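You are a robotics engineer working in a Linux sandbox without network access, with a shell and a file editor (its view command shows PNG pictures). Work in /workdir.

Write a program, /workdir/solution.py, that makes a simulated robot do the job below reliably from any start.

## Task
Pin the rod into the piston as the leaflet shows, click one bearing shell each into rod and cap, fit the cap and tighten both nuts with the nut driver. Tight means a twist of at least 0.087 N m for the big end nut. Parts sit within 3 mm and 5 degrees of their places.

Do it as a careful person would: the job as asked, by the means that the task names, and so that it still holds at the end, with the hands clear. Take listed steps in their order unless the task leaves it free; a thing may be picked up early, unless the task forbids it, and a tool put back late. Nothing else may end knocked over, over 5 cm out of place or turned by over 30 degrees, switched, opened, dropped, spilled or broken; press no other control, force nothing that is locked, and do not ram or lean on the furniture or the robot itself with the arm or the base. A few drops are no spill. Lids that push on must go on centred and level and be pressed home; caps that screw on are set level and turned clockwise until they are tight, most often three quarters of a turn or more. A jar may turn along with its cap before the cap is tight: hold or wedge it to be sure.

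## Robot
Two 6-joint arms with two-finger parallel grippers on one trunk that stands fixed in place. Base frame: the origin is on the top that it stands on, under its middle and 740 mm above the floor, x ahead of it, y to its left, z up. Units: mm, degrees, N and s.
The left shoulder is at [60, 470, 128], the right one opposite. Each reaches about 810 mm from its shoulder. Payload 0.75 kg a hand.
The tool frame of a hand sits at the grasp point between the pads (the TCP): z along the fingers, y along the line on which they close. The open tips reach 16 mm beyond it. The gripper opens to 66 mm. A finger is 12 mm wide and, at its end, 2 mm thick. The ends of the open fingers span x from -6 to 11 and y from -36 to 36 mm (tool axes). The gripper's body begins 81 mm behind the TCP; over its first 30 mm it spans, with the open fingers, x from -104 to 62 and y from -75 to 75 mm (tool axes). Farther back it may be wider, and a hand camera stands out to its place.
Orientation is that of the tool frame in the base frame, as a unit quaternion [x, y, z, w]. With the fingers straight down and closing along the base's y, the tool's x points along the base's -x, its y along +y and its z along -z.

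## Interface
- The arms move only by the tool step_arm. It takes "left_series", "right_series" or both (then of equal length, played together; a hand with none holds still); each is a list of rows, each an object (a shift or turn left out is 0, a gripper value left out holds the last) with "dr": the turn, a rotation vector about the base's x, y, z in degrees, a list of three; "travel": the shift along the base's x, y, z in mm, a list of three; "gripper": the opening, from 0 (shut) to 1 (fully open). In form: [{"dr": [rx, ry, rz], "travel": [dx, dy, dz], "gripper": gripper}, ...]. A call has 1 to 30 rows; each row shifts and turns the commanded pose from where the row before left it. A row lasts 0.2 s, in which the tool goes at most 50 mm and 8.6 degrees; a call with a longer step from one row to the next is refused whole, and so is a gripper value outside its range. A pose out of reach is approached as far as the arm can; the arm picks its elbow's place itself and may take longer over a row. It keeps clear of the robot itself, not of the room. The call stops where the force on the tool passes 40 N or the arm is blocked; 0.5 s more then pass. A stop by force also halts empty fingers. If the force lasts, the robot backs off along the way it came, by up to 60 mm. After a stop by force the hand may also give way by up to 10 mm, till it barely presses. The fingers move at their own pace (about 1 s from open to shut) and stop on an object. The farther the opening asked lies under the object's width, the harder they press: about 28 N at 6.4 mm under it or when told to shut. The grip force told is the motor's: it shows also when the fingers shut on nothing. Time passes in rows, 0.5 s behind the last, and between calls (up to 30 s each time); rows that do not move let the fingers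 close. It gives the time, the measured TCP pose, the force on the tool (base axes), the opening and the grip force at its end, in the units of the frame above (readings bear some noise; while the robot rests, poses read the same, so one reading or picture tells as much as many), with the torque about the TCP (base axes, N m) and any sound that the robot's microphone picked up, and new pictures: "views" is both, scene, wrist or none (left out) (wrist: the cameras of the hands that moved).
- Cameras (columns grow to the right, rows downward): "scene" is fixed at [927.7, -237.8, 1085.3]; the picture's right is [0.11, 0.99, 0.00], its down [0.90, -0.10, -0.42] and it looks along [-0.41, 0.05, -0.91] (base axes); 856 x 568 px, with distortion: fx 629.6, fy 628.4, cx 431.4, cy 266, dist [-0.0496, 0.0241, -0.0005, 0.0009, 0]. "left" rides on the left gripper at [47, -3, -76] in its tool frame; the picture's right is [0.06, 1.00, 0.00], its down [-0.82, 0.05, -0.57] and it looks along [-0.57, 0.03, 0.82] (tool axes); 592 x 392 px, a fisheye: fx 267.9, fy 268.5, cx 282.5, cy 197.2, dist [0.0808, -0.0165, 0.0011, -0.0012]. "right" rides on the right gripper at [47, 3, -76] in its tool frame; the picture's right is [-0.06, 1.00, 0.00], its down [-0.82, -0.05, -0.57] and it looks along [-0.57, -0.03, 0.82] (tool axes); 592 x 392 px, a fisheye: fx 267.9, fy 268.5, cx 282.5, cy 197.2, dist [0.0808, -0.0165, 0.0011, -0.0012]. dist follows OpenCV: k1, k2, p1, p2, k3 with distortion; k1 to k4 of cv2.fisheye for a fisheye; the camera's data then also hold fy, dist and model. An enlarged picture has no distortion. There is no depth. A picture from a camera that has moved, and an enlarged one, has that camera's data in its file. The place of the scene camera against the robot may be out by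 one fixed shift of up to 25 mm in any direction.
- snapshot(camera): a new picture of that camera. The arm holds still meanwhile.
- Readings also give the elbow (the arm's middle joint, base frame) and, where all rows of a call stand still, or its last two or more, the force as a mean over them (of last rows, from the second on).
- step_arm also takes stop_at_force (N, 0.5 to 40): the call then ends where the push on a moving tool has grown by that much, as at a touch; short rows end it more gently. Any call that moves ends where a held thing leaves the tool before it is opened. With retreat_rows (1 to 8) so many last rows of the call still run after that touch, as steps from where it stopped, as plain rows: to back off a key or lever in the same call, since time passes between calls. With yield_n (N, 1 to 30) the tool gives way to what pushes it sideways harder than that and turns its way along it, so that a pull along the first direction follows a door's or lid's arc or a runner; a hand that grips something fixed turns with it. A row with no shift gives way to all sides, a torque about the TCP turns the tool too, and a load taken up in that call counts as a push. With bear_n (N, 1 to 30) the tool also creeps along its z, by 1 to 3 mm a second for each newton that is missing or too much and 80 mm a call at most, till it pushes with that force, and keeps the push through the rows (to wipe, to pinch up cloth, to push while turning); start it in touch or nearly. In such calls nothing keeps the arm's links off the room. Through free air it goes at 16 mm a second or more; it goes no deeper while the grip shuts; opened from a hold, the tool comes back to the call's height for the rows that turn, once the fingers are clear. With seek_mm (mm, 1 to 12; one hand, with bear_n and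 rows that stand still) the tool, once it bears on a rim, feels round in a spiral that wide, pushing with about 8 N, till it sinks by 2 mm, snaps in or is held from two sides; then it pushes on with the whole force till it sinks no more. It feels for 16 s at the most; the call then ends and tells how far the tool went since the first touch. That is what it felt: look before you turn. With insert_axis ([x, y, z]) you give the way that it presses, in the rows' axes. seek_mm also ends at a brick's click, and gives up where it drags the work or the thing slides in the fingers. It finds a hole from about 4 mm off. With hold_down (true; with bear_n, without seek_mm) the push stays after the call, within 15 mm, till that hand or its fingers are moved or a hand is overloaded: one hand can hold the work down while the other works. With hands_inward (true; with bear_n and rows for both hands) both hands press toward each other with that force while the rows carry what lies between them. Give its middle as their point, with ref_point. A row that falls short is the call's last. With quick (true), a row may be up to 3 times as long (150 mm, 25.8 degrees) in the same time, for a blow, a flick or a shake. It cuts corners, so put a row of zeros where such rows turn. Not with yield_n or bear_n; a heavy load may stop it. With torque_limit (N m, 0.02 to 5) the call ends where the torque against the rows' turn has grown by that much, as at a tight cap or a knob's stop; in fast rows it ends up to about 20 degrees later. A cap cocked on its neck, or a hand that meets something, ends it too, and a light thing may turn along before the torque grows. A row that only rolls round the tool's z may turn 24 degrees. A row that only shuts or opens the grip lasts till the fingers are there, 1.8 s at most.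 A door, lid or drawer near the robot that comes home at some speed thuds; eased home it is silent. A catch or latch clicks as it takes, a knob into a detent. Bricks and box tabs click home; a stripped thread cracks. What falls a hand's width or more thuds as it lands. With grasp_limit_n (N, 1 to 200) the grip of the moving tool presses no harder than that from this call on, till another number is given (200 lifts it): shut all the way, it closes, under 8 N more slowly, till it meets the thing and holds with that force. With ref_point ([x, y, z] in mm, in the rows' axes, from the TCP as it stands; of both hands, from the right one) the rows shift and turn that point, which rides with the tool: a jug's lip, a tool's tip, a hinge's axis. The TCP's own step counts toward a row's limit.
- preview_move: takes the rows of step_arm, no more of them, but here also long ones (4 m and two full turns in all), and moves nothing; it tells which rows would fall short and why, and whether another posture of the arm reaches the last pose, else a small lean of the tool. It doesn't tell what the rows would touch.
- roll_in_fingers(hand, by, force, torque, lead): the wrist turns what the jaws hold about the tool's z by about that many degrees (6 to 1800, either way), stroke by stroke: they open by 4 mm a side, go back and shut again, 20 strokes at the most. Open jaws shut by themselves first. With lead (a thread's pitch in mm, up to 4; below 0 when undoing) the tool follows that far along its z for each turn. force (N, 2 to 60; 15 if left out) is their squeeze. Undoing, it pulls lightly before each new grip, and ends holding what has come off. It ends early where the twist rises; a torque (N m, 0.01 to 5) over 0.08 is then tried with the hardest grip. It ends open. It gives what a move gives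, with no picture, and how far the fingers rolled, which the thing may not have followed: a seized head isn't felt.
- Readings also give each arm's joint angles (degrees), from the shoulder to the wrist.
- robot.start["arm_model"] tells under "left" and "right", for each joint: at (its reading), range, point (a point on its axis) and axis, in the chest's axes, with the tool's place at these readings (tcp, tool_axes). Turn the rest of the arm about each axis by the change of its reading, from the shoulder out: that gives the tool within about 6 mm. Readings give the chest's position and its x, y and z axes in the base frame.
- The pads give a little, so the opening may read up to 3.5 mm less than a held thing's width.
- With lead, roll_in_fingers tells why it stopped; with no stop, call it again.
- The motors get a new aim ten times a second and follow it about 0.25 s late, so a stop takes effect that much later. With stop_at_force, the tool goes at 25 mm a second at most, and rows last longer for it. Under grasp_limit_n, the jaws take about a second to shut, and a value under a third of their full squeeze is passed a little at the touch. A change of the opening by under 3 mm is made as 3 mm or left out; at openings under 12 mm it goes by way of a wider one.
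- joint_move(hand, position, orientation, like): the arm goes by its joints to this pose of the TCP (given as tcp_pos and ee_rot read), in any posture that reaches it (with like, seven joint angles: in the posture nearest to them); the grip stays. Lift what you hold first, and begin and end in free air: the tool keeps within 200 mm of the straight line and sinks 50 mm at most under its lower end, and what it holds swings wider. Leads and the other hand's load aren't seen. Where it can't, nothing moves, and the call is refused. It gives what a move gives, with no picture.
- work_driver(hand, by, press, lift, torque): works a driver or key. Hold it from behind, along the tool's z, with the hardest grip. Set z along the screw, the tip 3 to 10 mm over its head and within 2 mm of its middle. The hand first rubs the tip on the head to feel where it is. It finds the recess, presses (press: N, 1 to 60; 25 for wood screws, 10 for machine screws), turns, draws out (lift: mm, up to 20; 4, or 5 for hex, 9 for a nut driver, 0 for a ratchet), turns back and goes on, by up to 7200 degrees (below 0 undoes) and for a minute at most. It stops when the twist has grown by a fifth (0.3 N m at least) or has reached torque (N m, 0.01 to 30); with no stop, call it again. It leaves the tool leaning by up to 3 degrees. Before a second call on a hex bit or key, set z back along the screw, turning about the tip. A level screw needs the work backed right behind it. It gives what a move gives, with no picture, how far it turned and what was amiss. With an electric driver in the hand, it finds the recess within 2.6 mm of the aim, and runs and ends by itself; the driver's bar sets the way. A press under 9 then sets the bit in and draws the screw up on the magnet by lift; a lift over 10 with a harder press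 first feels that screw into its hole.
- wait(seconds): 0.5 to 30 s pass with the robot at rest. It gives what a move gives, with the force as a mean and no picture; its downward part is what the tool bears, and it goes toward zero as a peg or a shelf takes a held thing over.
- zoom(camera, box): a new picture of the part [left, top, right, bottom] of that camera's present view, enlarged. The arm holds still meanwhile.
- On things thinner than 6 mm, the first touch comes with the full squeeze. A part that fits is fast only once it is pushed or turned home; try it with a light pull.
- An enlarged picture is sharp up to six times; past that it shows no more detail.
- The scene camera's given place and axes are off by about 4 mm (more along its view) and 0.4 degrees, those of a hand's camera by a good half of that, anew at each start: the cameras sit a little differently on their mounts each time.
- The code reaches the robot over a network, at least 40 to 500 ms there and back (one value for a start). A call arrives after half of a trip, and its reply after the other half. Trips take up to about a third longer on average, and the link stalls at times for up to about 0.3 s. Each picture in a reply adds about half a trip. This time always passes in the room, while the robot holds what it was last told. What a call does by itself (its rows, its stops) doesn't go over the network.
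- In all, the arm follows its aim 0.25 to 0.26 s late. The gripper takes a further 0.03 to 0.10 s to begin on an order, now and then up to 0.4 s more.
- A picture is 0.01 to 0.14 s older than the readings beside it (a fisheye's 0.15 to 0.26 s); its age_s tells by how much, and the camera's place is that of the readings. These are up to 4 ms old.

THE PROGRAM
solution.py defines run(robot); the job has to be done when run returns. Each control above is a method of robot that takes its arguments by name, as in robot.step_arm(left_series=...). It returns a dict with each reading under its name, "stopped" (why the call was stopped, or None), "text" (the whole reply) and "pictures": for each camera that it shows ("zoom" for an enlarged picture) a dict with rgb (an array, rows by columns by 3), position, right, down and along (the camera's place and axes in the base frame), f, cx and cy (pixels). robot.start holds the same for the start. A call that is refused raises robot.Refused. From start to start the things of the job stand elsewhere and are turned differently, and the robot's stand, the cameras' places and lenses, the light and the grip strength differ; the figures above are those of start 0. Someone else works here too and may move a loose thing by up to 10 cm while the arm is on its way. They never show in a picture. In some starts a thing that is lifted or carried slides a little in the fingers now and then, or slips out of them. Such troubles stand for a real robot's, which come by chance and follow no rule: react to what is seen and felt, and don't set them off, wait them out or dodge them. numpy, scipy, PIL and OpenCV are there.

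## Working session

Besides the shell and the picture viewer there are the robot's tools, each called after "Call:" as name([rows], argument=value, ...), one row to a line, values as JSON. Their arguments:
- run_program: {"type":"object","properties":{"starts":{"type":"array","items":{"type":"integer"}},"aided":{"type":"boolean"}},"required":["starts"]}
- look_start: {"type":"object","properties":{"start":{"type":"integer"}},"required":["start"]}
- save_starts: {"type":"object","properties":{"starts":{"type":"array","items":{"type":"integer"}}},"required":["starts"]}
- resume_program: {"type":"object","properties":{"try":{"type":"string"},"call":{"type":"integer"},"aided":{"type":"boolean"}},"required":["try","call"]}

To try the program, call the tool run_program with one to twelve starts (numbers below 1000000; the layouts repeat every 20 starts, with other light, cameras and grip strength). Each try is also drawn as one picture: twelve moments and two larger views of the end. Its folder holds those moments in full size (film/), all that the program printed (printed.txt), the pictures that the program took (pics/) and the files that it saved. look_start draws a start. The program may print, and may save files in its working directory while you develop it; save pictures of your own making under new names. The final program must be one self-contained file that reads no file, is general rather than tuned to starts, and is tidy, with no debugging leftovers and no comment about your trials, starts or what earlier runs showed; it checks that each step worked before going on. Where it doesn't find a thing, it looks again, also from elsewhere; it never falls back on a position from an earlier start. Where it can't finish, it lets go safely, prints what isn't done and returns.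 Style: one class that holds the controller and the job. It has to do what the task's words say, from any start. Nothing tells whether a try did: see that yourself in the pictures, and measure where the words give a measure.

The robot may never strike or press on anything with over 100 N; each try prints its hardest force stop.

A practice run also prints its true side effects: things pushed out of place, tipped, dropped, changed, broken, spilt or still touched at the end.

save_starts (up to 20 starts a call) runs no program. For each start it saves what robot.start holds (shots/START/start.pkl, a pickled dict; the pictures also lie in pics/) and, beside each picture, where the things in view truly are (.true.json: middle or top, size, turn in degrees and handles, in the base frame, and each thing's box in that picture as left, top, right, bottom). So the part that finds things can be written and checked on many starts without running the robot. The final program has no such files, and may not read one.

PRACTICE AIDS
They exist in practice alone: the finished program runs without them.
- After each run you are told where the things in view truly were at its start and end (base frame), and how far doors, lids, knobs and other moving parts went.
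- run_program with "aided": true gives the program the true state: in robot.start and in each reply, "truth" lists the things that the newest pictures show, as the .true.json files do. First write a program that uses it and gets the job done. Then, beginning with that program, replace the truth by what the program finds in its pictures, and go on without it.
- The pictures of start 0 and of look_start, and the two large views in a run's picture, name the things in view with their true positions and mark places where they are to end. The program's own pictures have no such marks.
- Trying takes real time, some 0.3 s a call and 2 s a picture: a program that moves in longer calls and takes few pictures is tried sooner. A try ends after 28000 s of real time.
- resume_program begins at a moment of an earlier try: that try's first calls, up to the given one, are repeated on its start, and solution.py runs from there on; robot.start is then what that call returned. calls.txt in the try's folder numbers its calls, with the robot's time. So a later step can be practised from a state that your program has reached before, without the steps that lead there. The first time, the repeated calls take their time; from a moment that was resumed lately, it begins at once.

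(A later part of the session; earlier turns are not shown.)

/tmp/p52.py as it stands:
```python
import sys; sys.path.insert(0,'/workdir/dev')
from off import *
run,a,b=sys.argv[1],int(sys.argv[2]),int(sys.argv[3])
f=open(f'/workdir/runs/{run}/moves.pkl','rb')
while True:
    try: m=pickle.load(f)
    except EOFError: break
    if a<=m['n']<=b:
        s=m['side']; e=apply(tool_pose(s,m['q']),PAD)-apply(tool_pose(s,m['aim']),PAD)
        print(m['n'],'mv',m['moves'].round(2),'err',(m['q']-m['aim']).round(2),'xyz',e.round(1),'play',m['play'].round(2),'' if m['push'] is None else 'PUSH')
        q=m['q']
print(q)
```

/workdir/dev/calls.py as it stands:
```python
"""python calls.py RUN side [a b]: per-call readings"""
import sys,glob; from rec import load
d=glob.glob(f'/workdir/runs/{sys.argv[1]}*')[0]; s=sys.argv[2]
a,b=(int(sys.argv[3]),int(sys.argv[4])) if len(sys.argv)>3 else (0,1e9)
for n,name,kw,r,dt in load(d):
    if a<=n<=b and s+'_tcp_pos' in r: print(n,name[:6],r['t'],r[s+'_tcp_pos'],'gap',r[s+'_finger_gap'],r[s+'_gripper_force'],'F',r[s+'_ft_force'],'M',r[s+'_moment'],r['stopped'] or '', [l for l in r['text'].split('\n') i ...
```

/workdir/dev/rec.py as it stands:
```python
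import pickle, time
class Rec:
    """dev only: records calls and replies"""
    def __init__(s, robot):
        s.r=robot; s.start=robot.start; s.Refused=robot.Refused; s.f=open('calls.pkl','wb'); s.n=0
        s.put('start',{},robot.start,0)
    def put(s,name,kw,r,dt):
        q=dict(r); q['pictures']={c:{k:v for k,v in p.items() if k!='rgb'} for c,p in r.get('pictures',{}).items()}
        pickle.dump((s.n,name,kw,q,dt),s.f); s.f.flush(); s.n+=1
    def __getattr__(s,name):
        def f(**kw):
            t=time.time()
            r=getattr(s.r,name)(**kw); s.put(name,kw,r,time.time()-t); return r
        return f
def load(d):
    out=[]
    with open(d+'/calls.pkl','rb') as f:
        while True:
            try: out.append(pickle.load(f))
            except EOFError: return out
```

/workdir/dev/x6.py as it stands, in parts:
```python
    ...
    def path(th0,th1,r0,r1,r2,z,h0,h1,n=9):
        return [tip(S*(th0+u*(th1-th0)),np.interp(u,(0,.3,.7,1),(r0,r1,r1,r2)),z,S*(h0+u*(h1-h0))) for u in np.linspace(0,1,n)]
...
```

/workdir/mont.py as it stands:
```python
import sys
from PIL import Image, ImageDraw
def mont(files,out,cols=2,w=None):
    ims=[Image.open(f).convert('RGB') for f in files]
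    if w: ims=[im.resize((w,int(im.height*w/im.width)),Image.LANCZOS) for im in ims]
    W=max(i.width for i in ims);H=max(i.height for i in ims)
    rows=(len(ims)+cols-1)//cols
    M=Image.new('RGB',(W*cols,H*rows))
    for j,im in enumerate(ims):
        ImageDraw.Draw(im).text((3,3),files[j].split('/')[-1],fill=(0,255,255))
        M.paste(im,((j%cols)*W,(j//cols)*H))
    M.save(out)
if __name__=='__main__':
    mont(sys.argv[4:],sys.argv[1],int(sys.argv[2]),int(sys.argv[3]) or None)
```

```bash
cd /workdir; cat > /tmp/p54.py <<'E'
import sys; sys.path.insert(0,'/workdir/dev')
from off import *
from rec import load
lo=[]
for d in sorted(glob.glob('/workdir/runs/06[4-7]_start*')):
    C={n:(name,kw,r) for n,name,kw,r,dt in load(d)}
    f=open(d+'/moves.pkl','rb'); out=[]
    while True:
        try: m=pickle.load(f)
        except EOFError: break
        name,kw,r=C[m['n']]
        if name=='step_arm': out.append(m)
        else: lo.append(m['cmd'])
    if out: print(d[14:],len(out),*[f"\n     {m['n']} cmd {m['cmd'].round(0)} q {m['q'].round(0)}" for m in out[:: max(1,len(out)//3)][:3]])
lo=np.array(lo); print(lo.min(0),lo.max(0)); print(np.sort(lo[:,2])[:20])
E
python /tmp/p54.py; grep -i -m3 "refus" runs/067_start42/calls.txt; sed -n 39,76p src/d_arm.py
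```

```text
064_start22 1 
     226 cmd [-38.  25.  76. -55.  55. -35.] q [-38.  26.  77. -54.  55. -35.]
064_start23 6 
     168 cmd [32. 18. 98. 77. 54. 80.] q [31. 19. 99. 77. 54. 80.] 
     172 cmd [32. 19. 97. 77. 53. 80.] q [32. 19. 98. 77. 53. 80.] 
     174 cmd [33. 20. 96. 78. 52. 80.] q [33. 20. 97. 77. 52. 80.]
064_start24 9 
     229 cmd [-40.  26.  74. -48.  55. -34.] q [-39.  26.  74. -48.  55. -34.] 
     232 cmd [-39.  24.  75. -48.  56. -33.] q [-39.  26.  75. -48.  56. -33.] 
     235 cmd [-40.  27.  73. -48.  54. -34.] q [-40.  28.  74. -48.  54. -34.]
064_start28 1 
     155 cmd [-47.  32.  74. -73.  38. -97.] q [-47.  34.  74. -74.  38. -96.]
065_start33 7 
     242 cmd [-40.  30.  67. -44.  61. -37.] q [-40.  30.  67. -43.  61. -37.] 
     244 cmd [-40.  28.  67. -44.  61. -36.] q [-40.  30.  67. -43.  61. -36.] 
     246 cmd [-41.  31.  66. -43.  60. -37.] q [-41.  31.  67. -43.  60. -37.]
065_start37 9 
     226 cmd [-33.  25.  75. -78.  60.  -1.] q [-33.  27.  75. -78.  60.  -2.] 
     233 cmd [31. 22. 69. 64. 70. -1.] q [31. 25. 69. 63. 70. -1.] 
     1810 cmd [ 52.   7.  64. -23.  74.  81.] q [ 52.   7.  64. -23.  74.  81.]
065_start38 2 
     191 cmd [-48.  35.  68. -97.  41. 104.] q [-48.  38.  69. -97.  41. 104.] 
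     192 cmd [-49.  38.  67. -96.  41. 104.] q [-49.  38.  68. -96.  41. 104.]
065_start50 4 
     240 cmd [ -37.   35.   97. -119.   74. -118.] q [ -36.   35.   98. -119.   74. -118.] 
     241 cmd [ -37.   35.   96. -120.   74. -119.] q [ -37.   35.   97. -119.   74. -119.] 
     242 cmd [ -37.   35.   96. -120.   73. -119.] q [ -37.   35.   96. -119.   74. -119.]
066_start41 20 
     201 cmd [ 35.  12. 106.  91.  41.  70.] q [ 35.  12. 107.  91.  41.  70.] 
     338 cmd [ -33.   39.   87. -111.   76. -125.] q [ -33.   40.   88. -111.   76. -124.] 
     346 cmd [ -34.   38.   86. -111.   75. -126.] q [ -35.   40.   86. -111.   74. -125.]
066_start43 5 
     167 cmd [ 34.  12. 106.  94.  44.  68.] q [ 33.  13. 107.  94.  44.  68.] 
     169 cmd [ 34.  12. 106.  94.  44.  68.] q [ 33.  13. 107.  94.  44.  68.] 
     170 cmd [ 34.  13. 105.  94.  44.  68.] q [ 34.  13. 106.  94.  43.  69.]
066_start52 4 
     971 cmd [ 42.  37.  75. 123.  65.  85.] q [ 42.  38.  76. 122.  65.  84.] 
     984 cmd [-48.   5.  85.  21.  52. -69.] q [-48.   5.  86.  20.  52. -69.] 
     987 cmd [-47.   7.  85.  21.  50. -69.] q [-47.   7.  86.  21.  51. -69.]
066_start54 10 
     840 cmd [-52.  53.  11.  35.  72. -32.] q [-52.  51.  17.  35.  70. -34.] 
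     956 cmd [ 51.  41.  57. 123.  35.  65.] q [ 51.  41.  58. 123.  35.  65.] 
     959 cmd [ 51.  38.  59. 124.  36.  64.] q [ 51.  41.  59. 124.  35.  64.]
066_start57 7 
     234 cmd [-34.  22.  79. -81.  55.   1.] q [-34.  24.  79. -80.  55.   1.] 
     237 cmd [-34.  24.  78. -80.  54.   0.] q [-34.  25.  79. -80.  54.   0.] 
     239 cmd [-36.  26.  76. -81.  53.  -0.] q [-35.  26.  77. -80.  53.  -1.]
066_start65 7 
     163 cmd [ 29.   1. 117.  81.  48.  73.] q [ 29.   1. 118.  81.  49.  73.] 
     167 cmd [ 30.   1. 117.  82.  48.  73.] q [ 30.   2. 117.  81.  48.  73.] 
     170 cmd [ 30.   2. 116.  82.  47.  73.] q [ 30.   2. 117.  82.  47.  73.]
067_start40 10 
     219 cmd [ -32.   32.   81. -111.   72.   35.] q [ -32.   35.   82. -111.   73.   35.] 
     223 cmd [ -33.   35.   80. -112.   71.   34.] q [ -33.   35.   80. -111.   72.   34.] 
     226 cmd [ -34.   35.   79. -112.   70.   34.] q [ -33.   35.   79. -111.   71.   34.]
067_start42 12 
     921 cmd [-53.  52.  13.  35.  72. -43.] q [-53.  52.  14.  34.  71. -43.] 
     925 cmd [-52.  53.  12.  34.  72. -42.] q [-53.  52.  15.  34.  71. -43.] 
     929 cmd [-52.  51.  11.  34.  73. -42.] q [-52.  53.  12.  34.  73. -42.]
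067_start44 4 
     231 cmd [-40.  26.  74. -47.  55. -35.] q [-39.  26.  74. -47.  56. -35.] 
     232 cmd [-40.  27.  72. -47.  55. -35.] q [-40.  27.  74. -47.  55. -35.] 
     233 cmd [-40.  27.  72. -47.  55. -35.] q [-40.  28.  73. -47.  55. -35.]
067_start63 7 
     173 cmd [32. 18. 99. 77. 53. 79.] q [31. 18. 99. 77. 54. 79.] 
     178 cmd [33. 19. 98. 78. 52. 79.] q [32. 19. 99. 77. 52. 79.] 
     180 cmd [33. 18. 99. 77. 52. 80.] q [33. 19. 99. 77. 52. 80.]
067_start72 27 
     240 cmd [  51.    4.   85.  -16.   67. -122.] q [  51.    4.   85.  -15.   68. -123.] 
     1033 cmd [-32.  54.  12. -41.  76.  46.] q [-32.  53.  14. -42.  74.  48.] 
     1051 cmd [-33.  54.  12. -39.  81.  46.] q [-33.  53.  18. -39.  79.  48.]
[ -73.39   -1.07   19.98 -140.82   12.58 -154.94] [ 71.33  61.95 134.03 146.14 108.85 148.83]
[19.98 20.12 21.03 23.59 23.78 23.88 23.93 23.94 23.96 24.16 24.31 24.94 25.   25.05 25.07 25.13 25.33 25.43 25.5  25.56]
def posture_for(side, T):
    """The posture that gives the tool this pose in the base frame, with a straight elbow where it is too far."""
    x, y, z = (T[..., :3, 3] - HAND_LENGTH * T[..., :3, 2] - SHOULDERS[side]).T
    upper, offset = norm(ELBOW), np.degrees(np.arctan2(ELBOW[0], ELBOW[2]))
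    bend = np.arccos(np.clip((x * x + y * y + z * z - upper ** 2 - FOREARM ** 2) / (2 * upper * FOREARM), -1, 1))
    lean = np.arctan2(np.hypot(x, y), z) - np.arctan2(FOREARM * np.sin(bend), upper + FOREARM * np.cos(bend))
    heading, lean, bend = np.degrees([np.arctan2(y, x), lean, bend])
    W = spin(1, -lean - bend) @ spin(2, -heading) @ T
    wrist = np.degrees([np.arctan2(W[..., 1, 2], W[..., 0, 2]), np.arccos(W[..., 2, 2].clip(-1, 1)),
                        np.arctan2(W[..., 2, 1], -W[..., 2, 0])])
    return np.array([heading, lean - offset, bend + offset, *wrist]).T


def joint_room(posture, ends=JOINT_RANGE):
    """How many degrees the nearest joint is from the end of the range in which it works well, or from other ends."""
    return np.minimum(posture - ends[:, 0], ends[:, 1] - posture).min(-1)


def sag(posture):
    """How far the joints hang beyond their command under the arm's weight."""
    upper, fore, tool = (T[..., :3, :3] for T in links("right", posture))
    hand, across = tool @ [-0.1, 0, 1], upper[..., 1]
    axes = Z, across, across, fore[..., 2], unit(np.cross(fore[..., 2], tool[..., 2])), tool[..., 2]
    loads = (hand, upper @ [0.21, 0, 0.83] + 0.56 * fore[..., 2] + 0.13 * hand, 0.44 * fore[..., 2] + 0.09 * hand,
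             0.43 * hand, 0.23 * hand, 1.7 * hand)
    return np.stack([np.cross(load, axis)[..., 2] for axis, load in zip(axes, loads)], -1)


def slack(posture, moves):
    """How far the command has to lead each joint to get it through its friction, on moves of this size."""
    full = [0.15, 0.28, 0.48, 0.19, 0.23, 0.18] + np.abs(sag(posture)) * [0, 0.5, 0, 0.2, 0, 0]
    return full - [-0.02, 0.12, 0.16, 0.16, 0.15, 0.1] * np.exp(-np.abs(moves) / [0.15, 0.2, 0.3, 0.3, 0.3, 0.3])


def give(side, posture, force, point=PAD):
    """How far the joints give under a force, told in the tool's axes, on a point of the tool."""
    return COMPLIANCE * (jacobian(side, posture).T @ np.r_[force * 0.0573, np.cross(point, force) / 1000])
```

```bash
cd /workdir; ls runs/067_start42/look_09[45]*; python mont.py pics/m.png 1 1000 runs/067_start42/look_0950_left_re.jpg runs/067_start42/look_0950_scene_re.jpg; grep -n "TROUBLE" -B8 runs/067_start72/log.txt | sed -n 1,42p | cut -c1-170;  grep -n "TROUBLE" -B8 runs/067_start63/log.txt | cut -c1-190
```

```text
runs/067_start42/look_0944_scene.jpg
runs/067_start42/look_0948_left.jpg
runs/067_start42/look_0950_left_re.jpg
runs/067_start42/look_0950_scene_re.jpg
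runs/067_start42/look_0953_left.jpg
runs/067_start42/look_0954_left_re.jpg
runs/067_start42/look_0955_scene_re.jpg
119-[204 t266] settle left 0.59 in 5
120-[205 t267] advance rod to [ -0.     0.   192.96] short -0.8 off [ 0.57  0.41 -0.84  0.18 -0.06  0.12]
121-[206 t268] advance rod to [ -0.     0.   184.96] short 0.6 off [0.15 0.52 0.64 0.05 0.02 0.01]
122-[207 t269] advance rod to [ -0.     0.   177.96] short -1.0 off [-0.23  0.5  -1.01 -0.09  0.    0.19]
123-[208 t270] advance rod to [ -0.     0.   170.96] short 3.0 off [-0.61 -1.22  3.   -0.04 -0.25 -0.24]
124-[209 t271] advance rod to [ -0.     0.   205.96] short 20.4 off [  2.92  -1.29 -20.35   1.51   1.     0.16]
125-[212 t272] look left scene ok rod:0.84/630 piston:0.78/406 board:0.86/1542 0.1s
126-[222 t282] STOP stopped (left hand): the force on the tool passed its limit at 40 N (the readings are from after the stop); the commanded pose is now the measured one
127:[222 t282] TROUBLE Unfinished('the left hand met something') check:1198 < move:1606 < move:49 < settle:1683 < settle:44
--
415-[665 t848] look right scene FAIL nut 2:0.00/1 board:0.96/158 1.5s
416-[665 t848]       nut 2 [-0.19  0.73 -0.44 -0.15  0.02 -0.04]
417-[667 t848] look scene ok board:0.94/1173 0.0s
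418-[667 t848] follow_board [ 0. -0.  0. -0. -0. -0.]
419-[667 t848]    offset nut 2 [ 0. -0. -0.  0.  0. -0.]
420-[667 t848] look right scene FAIL nut 2:0.01/4 board:0.96/158 1.7s
421-[667 t848]       nut 2 [-0.1  -0.06  1.57 -0.07 -0.02  0.09]
422-[669 t848] rediscover nut 2 False  2.9s
423:[669 t848] TROUBLE Unfinished('the nut 2 is not where it should be') miss_thing:1202 < expect:1858 < grasp:1833 < fetch:2077 < start_nut:2517
--
497-[772 t999] settle left 0.67 in 1
498-[773 t1000] fingers left 0 -> 27.1 force 30.4
499-[779 t1005] look left FAIL driver:0.24/43 board:0.95/142 0.2s
500-[779 t1005]       driver [ 2.23  2.95  0.87  2.41 -1.77  0.03]
501-[781 t1005] look scene ok board:0.94/977 0.0s
502-[781 t1005] follow_board [ 0.01 -0.53  0.   -0.   -0.    0.01]
503-[782 t1005] rediscover driver True [  1.25   1.2  -14.48   2.51  -1.88   0.21] 0.7s
504-[782 t1005]    offset driver [  1.26   1.21 -14.49   2.51  -1.88   0.21]
505:[782 t1005] TROUBLE Unfinished('the driver has moved') check:1198 < look:1481 < lift:1982 < fetch:2078 < fetch_driver:2548
--
661-[1047 t1412]    offset driver [ 5.44 -3.78  9.02  6.77  1.11  0.49]
662-[1057 t1433] settle left 27.30 in 10
663-[1058 t1434] advance driver to [ -0.66 -31.9  199.46] short -33.9 off [ 21.19 -12.27 -33.85  -1.45  -2.17  -0.04]
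664-[1061 t1435] look left scene FAIL rod:0.85/51 driver:0.45/129 cap:0.88/417 board:0.82/441 0.9s
665-[1061 t1435]       driver [-0.81 -0.51 -0.2   0.04  1.18  0.77]
666-[1063 t1435] look scene ok board:0.94/1199 0.0s
667-[1063 t1435] follow_board [ 0.   -0.15  0.   -0.   -0.    0.01]
668-[1064 t1435] rediscover driver True [-2.11 14.32  2.44 17.34  2.52 -0.98] 1.1s
669:[1064 t1435] TROUBLE Unfinished('the driver has moved') check:1198 < look:1481 < look_at_stud:2500 < sinks:2561 < seat_driver:2572
--
747-[1205 t1628]    offset driver [-0.7  -0.81  4.86  0.04  0.35  0.07]
748-[1209 t1632] look left scene ok rod:0.89/32 board:0.87/181 driver:0.72/267 nut 2:0.84/114 cap:0.93/264 0.9s
555-[932 t1355]    offset driver [ 0.05  0.07 -0.07 -0.12  0.1   6.98]
556-[935 t1364] stroke 75.0 gap 29.2
557-[938 t1372] stroke 75.0 gap 31.2
558-[941 t1379] stroke 75.0 gap 30.0
559-[944 t1380] look left scene ok cap:0.95/491 rod:0.93/158 board:0.87/733 driver:0.88/291 0.2s
560-[944 t1380]       rod [-0.21 -0.69 -0.01  0.55 -0.04 -0.44]
561-[944 t1380]    offset driver [-0.11 -0.06 -0.01  0.11  0.    0.04]
562-[946 t1387]    push [-0. -0. -9.] miss [ 0.43 -0.64  1.6 ] at [  5.22 -40.23 244.6 ] F [-6.5, 4.6, 9.3]
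563:[947 t1389] TROUBLE Unfinished('the left arm would have to swing round') check:1198 < move:1602 < move:49 < stroke:1661 < stroke:82
```

```bash
cd /workdir; python /tmp/p52.py 067_start72 204 223 | cut -c1-150; sed -n 127,150p runs/067_start72/log.txt | cut -c1-170; python mont.py pics/m2.png 1 1000 runs/067_start72/look_0212_left.jpg runs/067_start72/look_0212_scene.jpg;  python /tmp/p52.py 067_start63 944 950 | cut -c1-150; cd dev; python calls.py 067_start63 left 944 950 | cut -c1-200
```

```text
204 mv [ 0.07  0.48  0.08  0.4   0.59 -0.29] err [ 0.02 -0.04 -0.12 -0.07  0.01  0.01] xyz [ 0.3 -0.1  1.1] play [-0.01  0.18  0.07  0.02  0.01 -0.07]
205 mv [-0.01  0.81  0.33  0.74  0.08 -1.19] err [ 0.06  0.16 -0.08  0.07  0.11  0.07] xyz [ 0.6  0.6 -0.8] play [-0.01  0.18  0.07  0.02  0.01 -0.07]
206 mv [-0.06  0.64  0.24  0.58 -0.02 -1.22] err [ 0.04 -0.13  0.11 -0.02 -0.03  0.09] xyz [0.1 0.6 0.6] play [-0.01  0.18  0.07  0.02  0.01 -0.07] PU
207 mv [-0.04  0.85 -0.    0.58  0.12 -1.07] err [-0.04  0.12 -0.02 -0.06  0.19 -0.18] xyz [-0.3  0.4 -1. ] play [-0.01  0.17  0.07  0.02  0.01 -0.07]
208 mv [ 0.04  0.62  0.08  0.59 -0.09 -0.78] err [-0.06 -0.21 -0.04  0.21 -0.07  0.07] xyz [-0.2 -1.3  3. ] play [-0.01  0.17  0.07  0.02  0.01 -0.07]
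209 mv [ 0.04 -3.27 -0.68 -3.07 -0.35  4.98] err [ 0.15  2.   -0.35 -0.13 -0.    0.21] xyz [  1.5   0.8 -20.2] play [-0.01  0.17  0.07  0.02  0.01 -0.
213 mv [-0.26 -1.81  0.32  0.   -0.33 -0.48] err [ 0.19  1.77  0.05  0.24  0.04 -0.1 ] xyz [  1.3   1.8 -19.1] play [ 0.02  0.41 -0.18  0.04  0.03 -0.
214 mv [-0.07 -1.48  0.2   0.21  0.26 -0.35] err [ 0.05  1.39 -0.11 -0.16 -0.02  0.33] xyz [  0.3   0.5 -15.1] play [ 0.02  0.59 -0.35  0.06  0.09 -0.
215 mv [-0.17 -1.68 -0.14 -0.29 -0.28  0.13] err [ 0.16  1.65 -0.07 -0.15  0.34  0.42] xyz [  1.1   2.7 -17.7] play [ 0.05  0.71 -0.07  0.02  0.09 -0.
216 mv [-0.04 -1.37  0.32  0.6  -0.04 -0.87] err [-0.    1.33 -0.36 -0.43  0.04  0.32] xyz [  0.2  -0.1 -13.5] play [ 0.05  0.84 -0.23  0.07  0.09 -0.
217 mv [-0.12 -1.62  0.11 -0.02 -0.34  0.14] err [ 0.1   1.55 -0.06  0.04  0.05 -0.08] xyz [  0.8   1.  -16.6] play [ 0.06  0.9  -0.26  0.05  0.07 -0.
218 mv [ 0.02 -1.27  0.31  0.41  0.25 -0.37] err [ 0.01  1.21 -0.31  0.11  0.2  -0.14] xyz [  0.6  -0.1 -10.7] play [ 0.06  1.   -0.37  0.08  0.11 -0.
219 mv [-0.13 -1.49  0.06 -0.56 -0.5   0.59] err [ 0.1   1.44 -0.05  0.14 -0.04 -0.14] xyz [  0.8   0.6 -15.2] play [ 0.07  1.06 -0.39  0.05  0.08 -0.
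220 mv [ 0.02 -1.15  0.3   0.31  0.34 -0.31] err [ 0.04  1.11 -0.33 -0.13  0.06  0.23] xyz [  0.7  -0.  -10.3] play [ 0.07  1.18 -0.49  0.08  0.12 -0.
221 mv [-0.16 -1.39  0.08 -0.32 -0.36  0.22] err [ 0.05  1.38 -0.13  0.11 -0.06  0.06] xyz [  0.6  -0.1 -14.2] play [ 0.07  1.23 -0.5   0.05  0.08 -0.
[-56.09  45.26  71.52  91.45  55.83  68.88]
[222 t282] TROUBLE Unfinished('the left hand met something') check:1198 < move:1606 < move:49 < settle:1683 < settle:44
[225 t284] advance rod to [  1.47  -0.52 197.01] short -19.4 off [-2.02  1.68 19.36 -1.29 -0.92 -0.15]
[227 t284] look scene ok board:0.92/997 0.0s
[227 t284] follow_board [ 0.01 -0.33  0.   -0.   -0.    0.02]
[228 t284] choose rod lh 14.4 21 tilt 79 head -1 x [0.18 0.01 0.98] at [-16.   1. 148.] 3.1s
[230 t302] travel left tilt 71 head -92 x [ 0.06 -0.33  0.94] at [-144. -150.  192.] 0.5s
[232 t309] travel right tilt 27 head 16 x [ 0.9  -0.08  0.44] at [-182. -180.  275.] 0.1s
[234 t310] look right ok rod:0.95/294 board:0.82/421 0.1s
[234 t310]       right [-0.12  0.36  0.67  0.01 -0.04  0.01]
[237 t312] look right ok rod:0.96/302 board:0.84/405 0.0s
[239 t314] settle right 0.55 in 2
[241 t316] settle right 0.70 in 1
[242 t318] fingers right 0 -> 19.9 force 30.0
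[244 t319] fingers left 30 -> 29.9 force 0.0
[246 t327] travel left tilt 11 head -10 x [-0.91  0.38 -0.18] at [-249.  330.  336.] 0.0s
[248 t328] look right ok rod:0.95/321 board:0.87/551 0.1s
[248 t328]       rod [ 0.06 -0.25  0.72  0.33  0.12  0.05]
[248 t328] choose rod rh 7.9 20 tilt 27 head 14 x [ 0.9  -0.08  0.43] at [-164. -174.  235.] 0.1s
[249 t330] travel right tilt 26 head 18 x [0.91 0.02 0.42] at [-170. -133.  202.] 0.0s
[251 t337] travel left tilt 63 head -88 x [ 0.12 -0.44  0.89] at [-156.  -79.  176.] 0.0s
[253 t338] look left ok rod:0.86/324 board:0.76/171 0.1s
[256 t340] look left ok rod:0.87/308 board:0.79/193 0.0s
[260 t344] settle left 0.56 in 4
[264 t347] settle left 0.48 in 3
946 mv [ 0.18  0.36 -0.31 -1.02  0.22  0.65] err [-0.02  0.08 -0.31  0.06  0.03 -0.02] xyz [ 0.4 -0.6  1.6] play [-0.03 -0.01 -0.    0.02  0.02  0.  ]
[-42.26  29.95  63.28  -8.3   23.27  10.51]
945 step_a 1385.9 [553.9, 5.2, 253.4] gap 27.4 8.7 F [10.5, -10.0, 6.4] M [0.1, 0.03, -0.02]  []
946 joint_ 1386.7 [555.6, 4.3, 252.8] gap 27.4 8.8 F [-6.5, 4.6, 9.3] M [0.0, -0.04, 0.02]  []
947 step_a 1388.6 [555.8, 4.5, 253.0] gap 44.4 0.1 F [-2.1, 2.4, -1.1] M [-0.19, -0.12, 0.03]  []
948 joint_ 1389.4 [555.1, 4.6, 252.6] gap 44.4 0.0 F [-0.5, -1.0, -0.4] M [0.11, 0.09, 0.03]  []
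949 joint_ 1390.3 [554.8, 4.4, 252.5] gap 44.4 0.1 F [-5.7, 4.5, -4.3] M [-0.22, -0.15, 0.07]  []
950 step_a 1391.1 [554.8, 4.4, 252.7] gap 44.4 0.0 F [-1.9, 1.2, -2.6] M [-0.14, -0.06, 0.02]  []
```

View /workdir/pics/m.png

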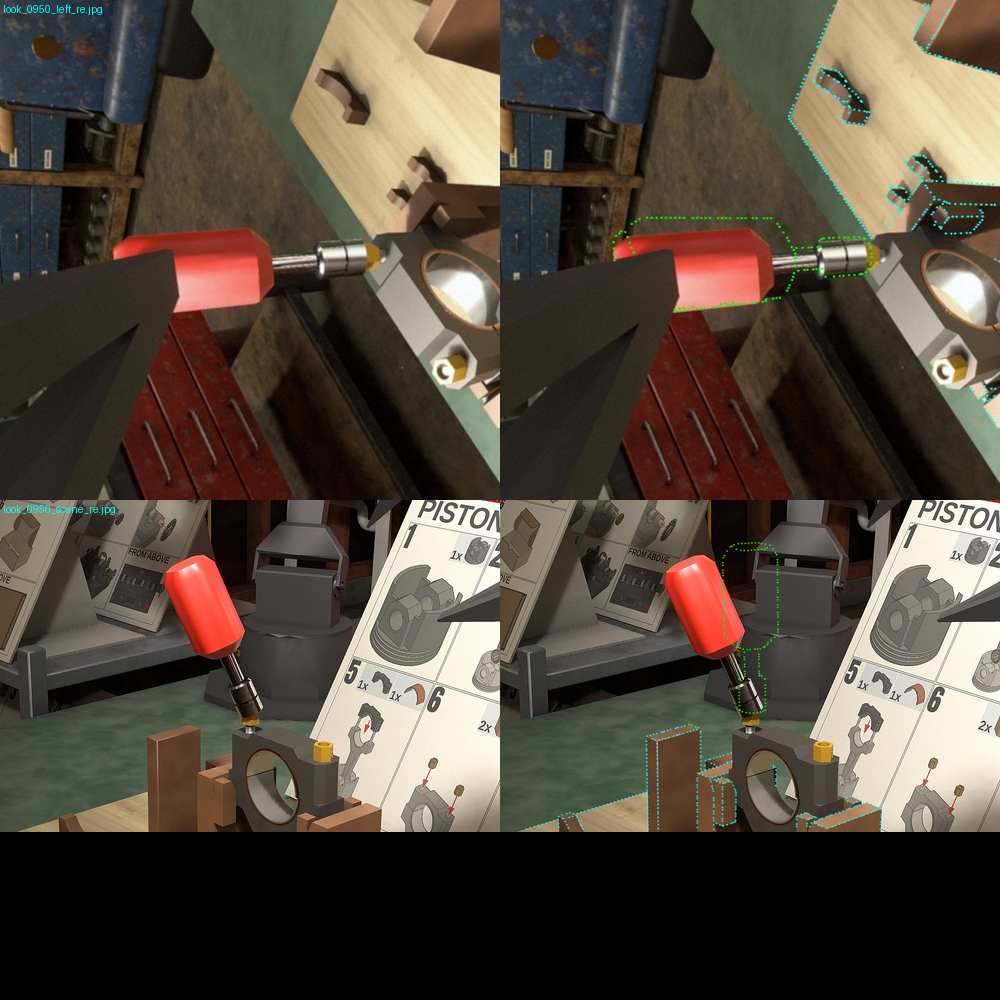

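View /workdir/pics/m2.png

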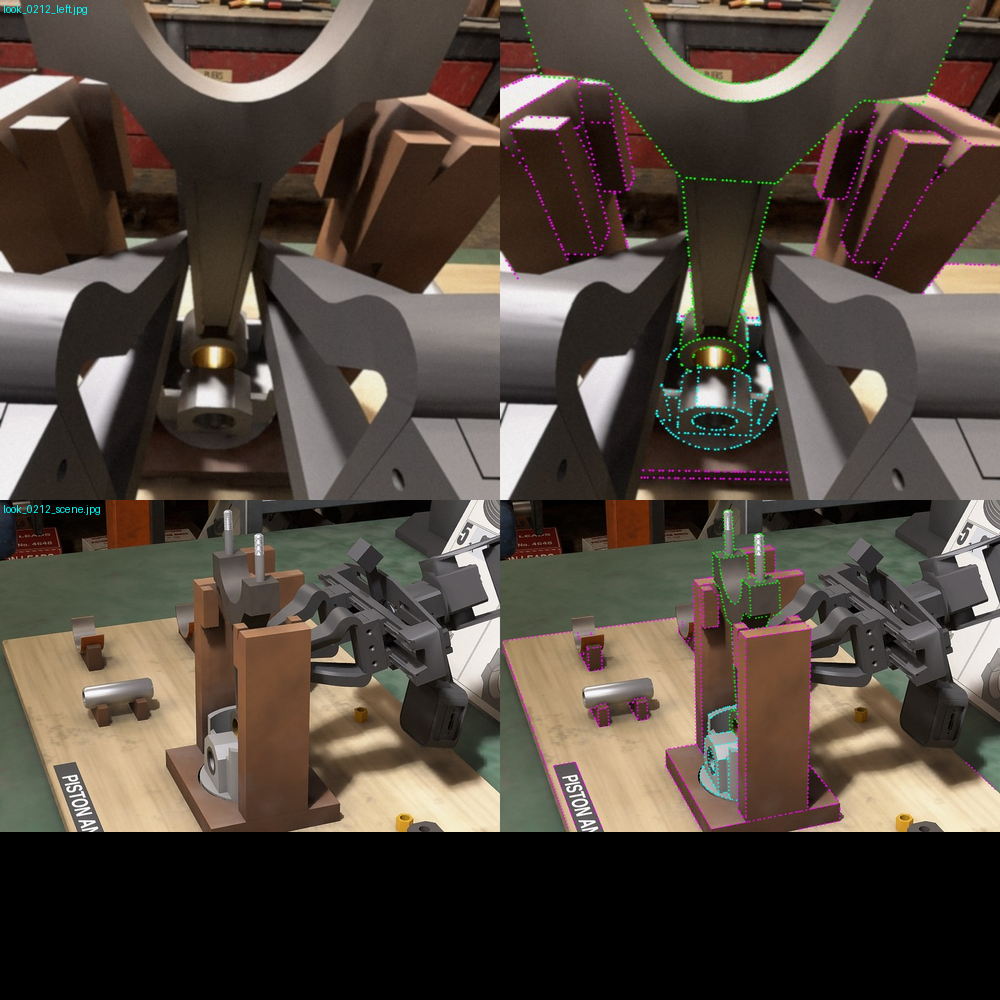

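```bash
cd /workdir; grep -n "choose rod" runs/067_start72/log.txt | cut -c1-150;  grep -n "travel left" runs/067_start72/log.txt | sed -n '8,16p' | cut -c1-150; cd dev; python calls.py 067_start72 left 203 226 | cut -c1-150; ls ../runs/067_start72/film
```

```text
69:[114 t150] choose rod rh 12.2 20 tilt 20 head 90 x [-0.   -0.94 -0.34] at [ -70. -175.  137.] 0.3s
90:[154 t206] choose rod ld 2.3 21 tilt 63 head -87 x [ 0.11 -0.44  0.89] at [-152. -119.  155.] 0.1s
131:[228 t284] choose rod lh 14.4 21 tilt 79 head -1 x [0.18 0.01 0.98] at [-16.   1. 148.] 3.1s
144:[248 t328] choose rod rh 7.9 20 tilt 27 head 14 x [ 0.9  -0.08  0.43] at [-164. -174.  235.] 0.1s
155:[271 t358] choose rod ld 2.3 21 tilt 63 head -88 x [ 0.12 -0.45  0.89] at [-153. -115.  155.] 0.1s
38:[58 t81] travel left tilt 54 head 64 x [-0.28 -0.52 -0.81] at [-33. 243.  97.] 0.2s
45:[67 t96] travel left tilt 52 head -114 x [ 0.24  0.57 -0.79] at [-75. 314.  96.] 0.3s
56:[87 t127] travel left tilt 53 head -33 x [-0.51  0.34 -0.79] at [-78. -24. 131.] 0.2s
70:[115 t156] travel left tilt 11 head -11 x [-0.9   0.38 -0.19] at [-248.  329.  339.] 0.1s
80:[138 t191] travel left tilt 64 head -88 x [ 0.12 -0.44  0.89] at [-155.  -83.  175.] 0.0s
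91:[157 t227] travel left tilt 70 head -0 x [ 0.35 -0.    0.94] at [-14.   0. 149.] 0.4s
132:[230 t302] travel left tilt 71 head -92 x [ 0.06 -0.33  0.94] at [-144. -150.  192.] 0.5s
141:[246 t327] travel left tilt 11 head -10 x [-0.91  0.38 -0.18] at [-249.  330.  336.] 0.0s
146:[251 t337] travel left tilt 63 head -88 x [ 0.12 -0.44  0.89] at [-156.  -79.  176.] 0.0s
203 joint_ 265.4 [545.6, 43.5, 129.3] gap 20.9 30.1 F [1.6, -2.2, -8.7] M [0.12, -0.13, 0.17]  []
204 joint_ 266.3 [546.7, 45.6, 126.4] gap 20.9 30.0 F [1.5, -1.4, -2.0] M [-0.13, 0.26, -0.16]  []
205 joint_ 267.2 [547.1, 46.4, 116.6] gap 20.9 29.9 F [1.7, -2.2, -0.3] M [0.01, 0.05, 0.28]  []
206 joint_ 268.1 [546.6, 46.6, 110.2] gap 20.9 30.6 F [1.3, -2.3, -0.9] M [-0.04, 0.13, 0.23]  []
207 joint_ 268.9 [546.3, 46.5, 101.7] gap 20.9 29.8 F [-6.7, 10.5, 0.0] M [-0.1, 0.29, -0.13]  []
208 joint_ 269.8 [546.3, 45.1, 98.7] gap 20.9 30.1 F [0.0, -2.3, 2.2] M [0.0, 0.64, 0.23]  []
209 joint_ 270.8 [547.9, 46.3, 110.4] gap 20.9 29.8 F [7.2, -11.7, -17.6] M [0.06, -0.11, 0.12]  []
210 wait 271.9 [547.6, 46.2, 111.4] gap 20.9 30.1 F [9.1, -13.4, -16.6] M [0.1, -0.09, 0.08]  []
213 joint_ 273.4 [546.5, 45.3, 109.7] gap 20.9 29.8 F [17.3, -24.8, -15.8] M [0.03, -0.03, 0.27]  []
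214 joint_ 274.2 [546.4, 46.1, 110.6] gap 20.9 29.9 F [13.4, -18.5, -17.2] M [-0.14, 0.2, -0.16]  []
215 joint_ 275.1 [546.4, 46.1, 111.2] gap 20.9 29.8 F [9.1, -12.2, -18.0] M [0.1, -0.22, 0.1]  []
216 joint_ 275.9 [546.2, 45.5, 112.2] gap 20.9 30.0 F [17.6, -23.3, -18.3] M [-0.01, 0.1, 0.12]  []
217 joint_ 276.8 [546.0, 44.4, 112.3] gap 20.9 30.3 F [15.7, -23.7, -19.6] M [-0.02, 0.0, 0.26]  []
218 joint_ 277.6 [546.7, 45.5, 114.9] gap 20.9 29.9 F [15.6, -22.8, -17.7] M [-0.1, 0.29, -0.16]  []
219 joint_ 278.5 [546.0, 44.1, 113.6] gap 20.9 29.7 F [14.2, -20.4, -20.0] M [0.08, -0.26, 0.15]  []
220 joint_ 279.4 [546.7, 45.7, 115.3] gap 20.9 30.2 F [16.8, -24.9, -19.0] M [-0.1, 0.27, -0.17]  []
221 joint_ 280.2 [545.8, 43.4, 114.6] gap 20.9 29.9 F [15.4, -20.9, -21.1] M [0.11, -0.24, 0.15]  []
222 joint_ 281.5 [547.1, 45.6, 116.5] gap 20.9 29.6 F [1.0, -0.4, -1.9] M [0.1, -0.08, 0.08] stopped (left hand): the force on the tool passed its lim
223 joint_ 282.4 [546.9, 45.7, 116.2] gap 20.9 30.3 F [-0.3, -0.4, -7.1] M [-0.1, 0.24, -0.15]  []
224 joint_ 283.2 [547.0, 45.7, 116.7] gap 20.9 30.1 F [0.7, 0.0, -6.8] M [-0.12, 0.23, -0.18]  []
225 joint_ 284.1 [546.4, 45.3, 140.6] gap 20.9 29.7 F [3.7, -6.0, -9.0] M [0.05, -0.12, 0.14]  []
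00_0s.png
01_86s.png
02_227s.png
03_444s.png
04_657s.png
05_862s.png
06_1126s.png
07_1391s.png
08_1451s.png
09_1643s.png
10_1838s.png
11_2183s.png
```

```bash
cd /workdir; wc -l src/*.py; grep -n "    def " src/e_job.py src/f_steps.py src/g_leaflet.py | awk -F'def ' '{print $1 $2}' | cut -c1-120
```

```text
   293 src/a_geometry.py
   210 src/b_models.py
   252 src/c_fit.py
   223 src/d_arm.py
   831 src/e_job.py
   467 src/f_steps.py
   453 src/g_leaflet.py
  2729 total
src/e_job.py:178:    __init__(self, robot):
src/e_job.py:204:    take_in(self, reply):
src/e_job.py:218:    check(self, holds, complaint):
src/e_job.py:222:    miss_thing(self, name, how):
src/e_job.py:226:    note_posture(self, side, posture):
src/e_job.py:237:    forget(self, name, kept, doubt):
src/e_job.py:243:    true_pose(self, side, posture):
src/e_job.py:247:    posture(self, side, T):
src/e_job.py:252:    where(self, name):
src/e_job.py:255:    holder(self, name):
src/e_job.py:259:    load(self, side):
src/e_job.py:263:    offset(self, name, T):
src/e_job.py:267:    near(self, name, places, shift, turn):
src/e_job.py:272:    root(self, name):
src/e_job.py:276:    twist_rows(self, name):
src/e_job.py:287:    learn(self, result):
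src/e_job.py:302:    put(self, name, T, doubt, parent=None):
src/e_job.py:309:    unsettle(self, name, doubt):
src/e_job.py:313:    jolt(self, shift, turn):
src/e_job.py:321:    rattle(self, name, place, doubt, kept):
src/e_job.py:330:    find_board(self, view):
src/e_job.py:351:    follow_board(self):
src/e_job.py:362:    find_leaflet(self, view):
src/e_job.py:373:    nut_spots(self, view, known):
src/e_job.py:384:    spot_nuts(self, view):
src/e_job.py:390:    find_mount(self, side, picture):
src/e_job.py:402:    pause(self):
src/e_job.py:406:    view(self, camera, points=None):
src/e_job.py:422:    body(self, name):
src/e_job.py:425:    corners(self, name):
src/e_job.py:428:    match(self, views, names, marks, seeds):
src/e_job.py:443:    recognise(self, views, names, marks=("board",), least=0.6):
src/e_job.py:452:    rediscover(self, views, name, poses, doubt, parent=None, least=0.66):
src/e_job.py:468:    find_in_hand(self, name):
src/e_job.py:482:    look(self, cameras, names, points=None, marks=("board",), turned=()):
src/e_job.py:507:    find_turns(self, views, names, marks, turned):
src/e_job.py:518:    search(self, view, name, place, reach):
src/e_job.py:535:    guess_poses(self, view, name, place):
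src/e_job.py:552:    play(self, side, commands, gaps=(), **options):
src/e_job.py:572:    holding(self, side, posture):
src/e_job.py:581:    commands(self, side, way):
src/e_job.py:588:    adapt(self, side, aim, moves):
src/e_job.py:598:    follow(self, side, corners, step, **options):
src/e_job.py:606:    command(self, side, posture):
src/e_job.py:620:    move(self, side, goal, push=None):
src/e_job.py:632:    glide(self, side, goal, step=12, push=None):
src/e_job.py:640:    shove(self, side, goal, way, force, most, step=2.5):
src/e_job.py:642:        behind():
src/e_job.py:651:    widest_arc(self, sides, centre, tools, gap, without):
src/e_job.py:664:    orbit(self, side, centre, T, angle, step):
src/e_job.py:668:    stroke(self, side, centre, T, angle, force, wide):
src/e_job.py:686:    bear(self, side, push=0 * Z, point=PAD):
src/e_job.py:692:    miss(self, side, goal, points):
src/e_job.py:696:    settle(self, side, goal, way, tolerance=0.5, points=FINGERTIPS, tries=5):
src/e_job.py:712:    fingers(self, side, gap):
src/e_job.py:720:    surroundings(self, side, without=()):
src/e_job.py:732:    arm_boxes(self, side, posture):
src/e_job.py:737:    travel(self, side, goal, gap=None, margin=20):
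src/e_job.py:745:        level(postures):
src/e_job.py:752:        room(postures):
src/e_job.py:770:    park(self, side):
src/e_job.py:774:    strain(self, side, poses, gap, without=(), want=3, limit=LIMIT, ends=JOINT_RANGE):
src/e_job.py:791:    viewpoint(self, side, spot, distance, swing=0, roll=0):
src/e_job.py:803:    look_over(self, spot, distance):
src/e_job.py:814:    orient(self, side):
src/e_job.py:822:    at_home(self, name):
src/e_job.py:825:    calibrate(self, side):
src/f_steps.py:4:    grip_costs(self, side, name, grip, places, way):
src/f_steps.py:15:    grasp(self, side, name, grip, T, sink=0):
src/f_steps.py:46:    expect(self, name, seen):
src/f_steps.py:51:    reweigh(self, side):
src/f_steps.py:56:    loosened(self, name):
src/f_steps.py:60:    let_go(self, name, doubt, place=None, parent=None):
src/f_steps.py:68:    draw_back(self, side):
src/f_steps.py:76:    tool_for(self, name, T):
src/f_steps.py:80:    hand_over(self, name, aim):
src/f_steps.py:110:    crowding(self, side, others, *postures):
src/f_steps.py:117:    free_spots(self, name, rest):
src/f_steps.py:132:    put_down(self, name, spot, rest):
src/f_steps.py:143:    lay_aside(self, name):
src/f_steps.py:151:    stand(self, name, rest, aims):
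src/f_steps.py:165:    lift(self, name, way):
src/f_steps.py:175:    pull_free(self, name):
src/f_steps.py:185:    effort(self, side, poses, postures):
src/f_steps.py:190:    endings(self, name, kinds, places, before):
src/f_steps.py:200:    regrips(self, name, side, grip, aims):
src/f_steps.py:213:    relayed(self, name, aims):
src/f_steps.py:223:    choose(self, name, lift, places, before):
src/f_steps.py:236:        taking(side, grip):
src/f_steps.py:255:    fetch(self, name, lift, places, before):
src/f_steps.py:275:    eases(self, name, plan, places, before):
src/f_steps.py:286:    on_ground(self, name):
src/f_steps.py:291:    sift(self, side, name, gap, angles, poses_for, costs_of):
src/f_steps.py:303:    shift_nut(self, name, places, before, limit):
src/f_steps.py:320:    skewed_grip(self, side, name, grip):
src/f_steps.py:325:        poses_for(angles):
src/f_steps.py:328:        costs_of(angles):
src/f_steps.py:338:    take_askew(self, name, limit):
src/f_steps.py:349:    locate(self, name):
src/f_steps.py:362:    look_under(self, name):
src/f_steps.py:373:    look_tilted(self, cameras, name):
src/f_steps.py:381:    inspect(self, name, place):
src/f_steps.py:389:    inspect_leaning(self, name, place):
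src/f_steps.py:407:    likely_places(self, name):
src/f_steps.py:426:    sits(self, name, places, shift, turn):
src/f_steps.py:431:    attach(self, name, parent):
src/f_steps.py:436:    bring(self, name, T, way, points, tolerance=0.5):
src/f_steps.py:440:    advance(self, name, T, way, force=0):
src/f_steps.py:445:    feed(self, name, places, way, forces):
src/f_steps.py:455:    handier(self, costs, poses):
src/f_steps.py:461:    point_at(self, name, point, tilts):
src/g_leaflet.py:4:    turn_piston(self):
src/g_leaflet.py:26:    rod_seat(self):
src/g_leaflet.py:33:    rod_offset(self):
src/g_leaflet.py:37:    set_rod(self):
src/g_leaflet.py:44:        above(height):
src/g_leaflet.py:70:    insert_pin(self):
src/g_leaflet.py:79:        out_by(distance):
src/g_leaflet.py:99:    push_pin(self):
src/g_leaflet.py:119:    rattle_rod(self, kept):
src/g_leaflet.py:125:    fit_shell(self, name, host):
src/g_leaflet.py:130:        lies_in(shift, turn):
src/g_leaflet.py:142:    lay_shell(self, name, host):
src/g_leaflet.py:145:        above(height):
src/g_leaflet.py:158:    press_shell(self, name, host):
src/g_leaflet.py:173:    fit_cap(self):
src/g_leaflet.py:180:        above(height):
src/g_leaflet.py:183:        height():
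src/g_leaflet.py:206:    stud(self, end, height=0):
src/g_leaflet.py:211:    height(self, name):
src/g_leaflet.py:215:    on_stud(self, name, end, height, doubt):
src/g_leaflet.py:220:    look_at_stud(self, cameras, end, names, kept=0.7, turned=()):
src/g_leaflet.py:226:    left_on_stud(self, name, end):
src/g_leaflet.py:235:    start_nut(self, name, end):
src/g_leaflet.py:245:        above(height):
src/g_leaflet.py:268:    fetch_driver(self, places):
src/g_leaflet.py:274:    seat_driver(self, name, end):
src/g_leaflet.py:279:        above(height):
src/g_leaflet.py:282:        sinks(depth):
src/g_leaflet.py:304:    tighten(self, name, end):
src/g_leaflet.py:315:        centre():
src/g_leaflet.py:318:        turn(angle, count):
src/g_leaflet.py:346:    stow_driver(self):
src/g_leaflet.py:353:        above(height):
src/g_leaflet.py:373:    prepare(self):
src/g_leaflet.py:386:    steps(self):
src/g_leaflet.py:402:    recover(self):
src/g_leaflet.py:417:    withdraw(self):
src/g_leaflet.py:424:    attempt(self, step, tries):
src/g_leaflet.py:440:    run(self):
```

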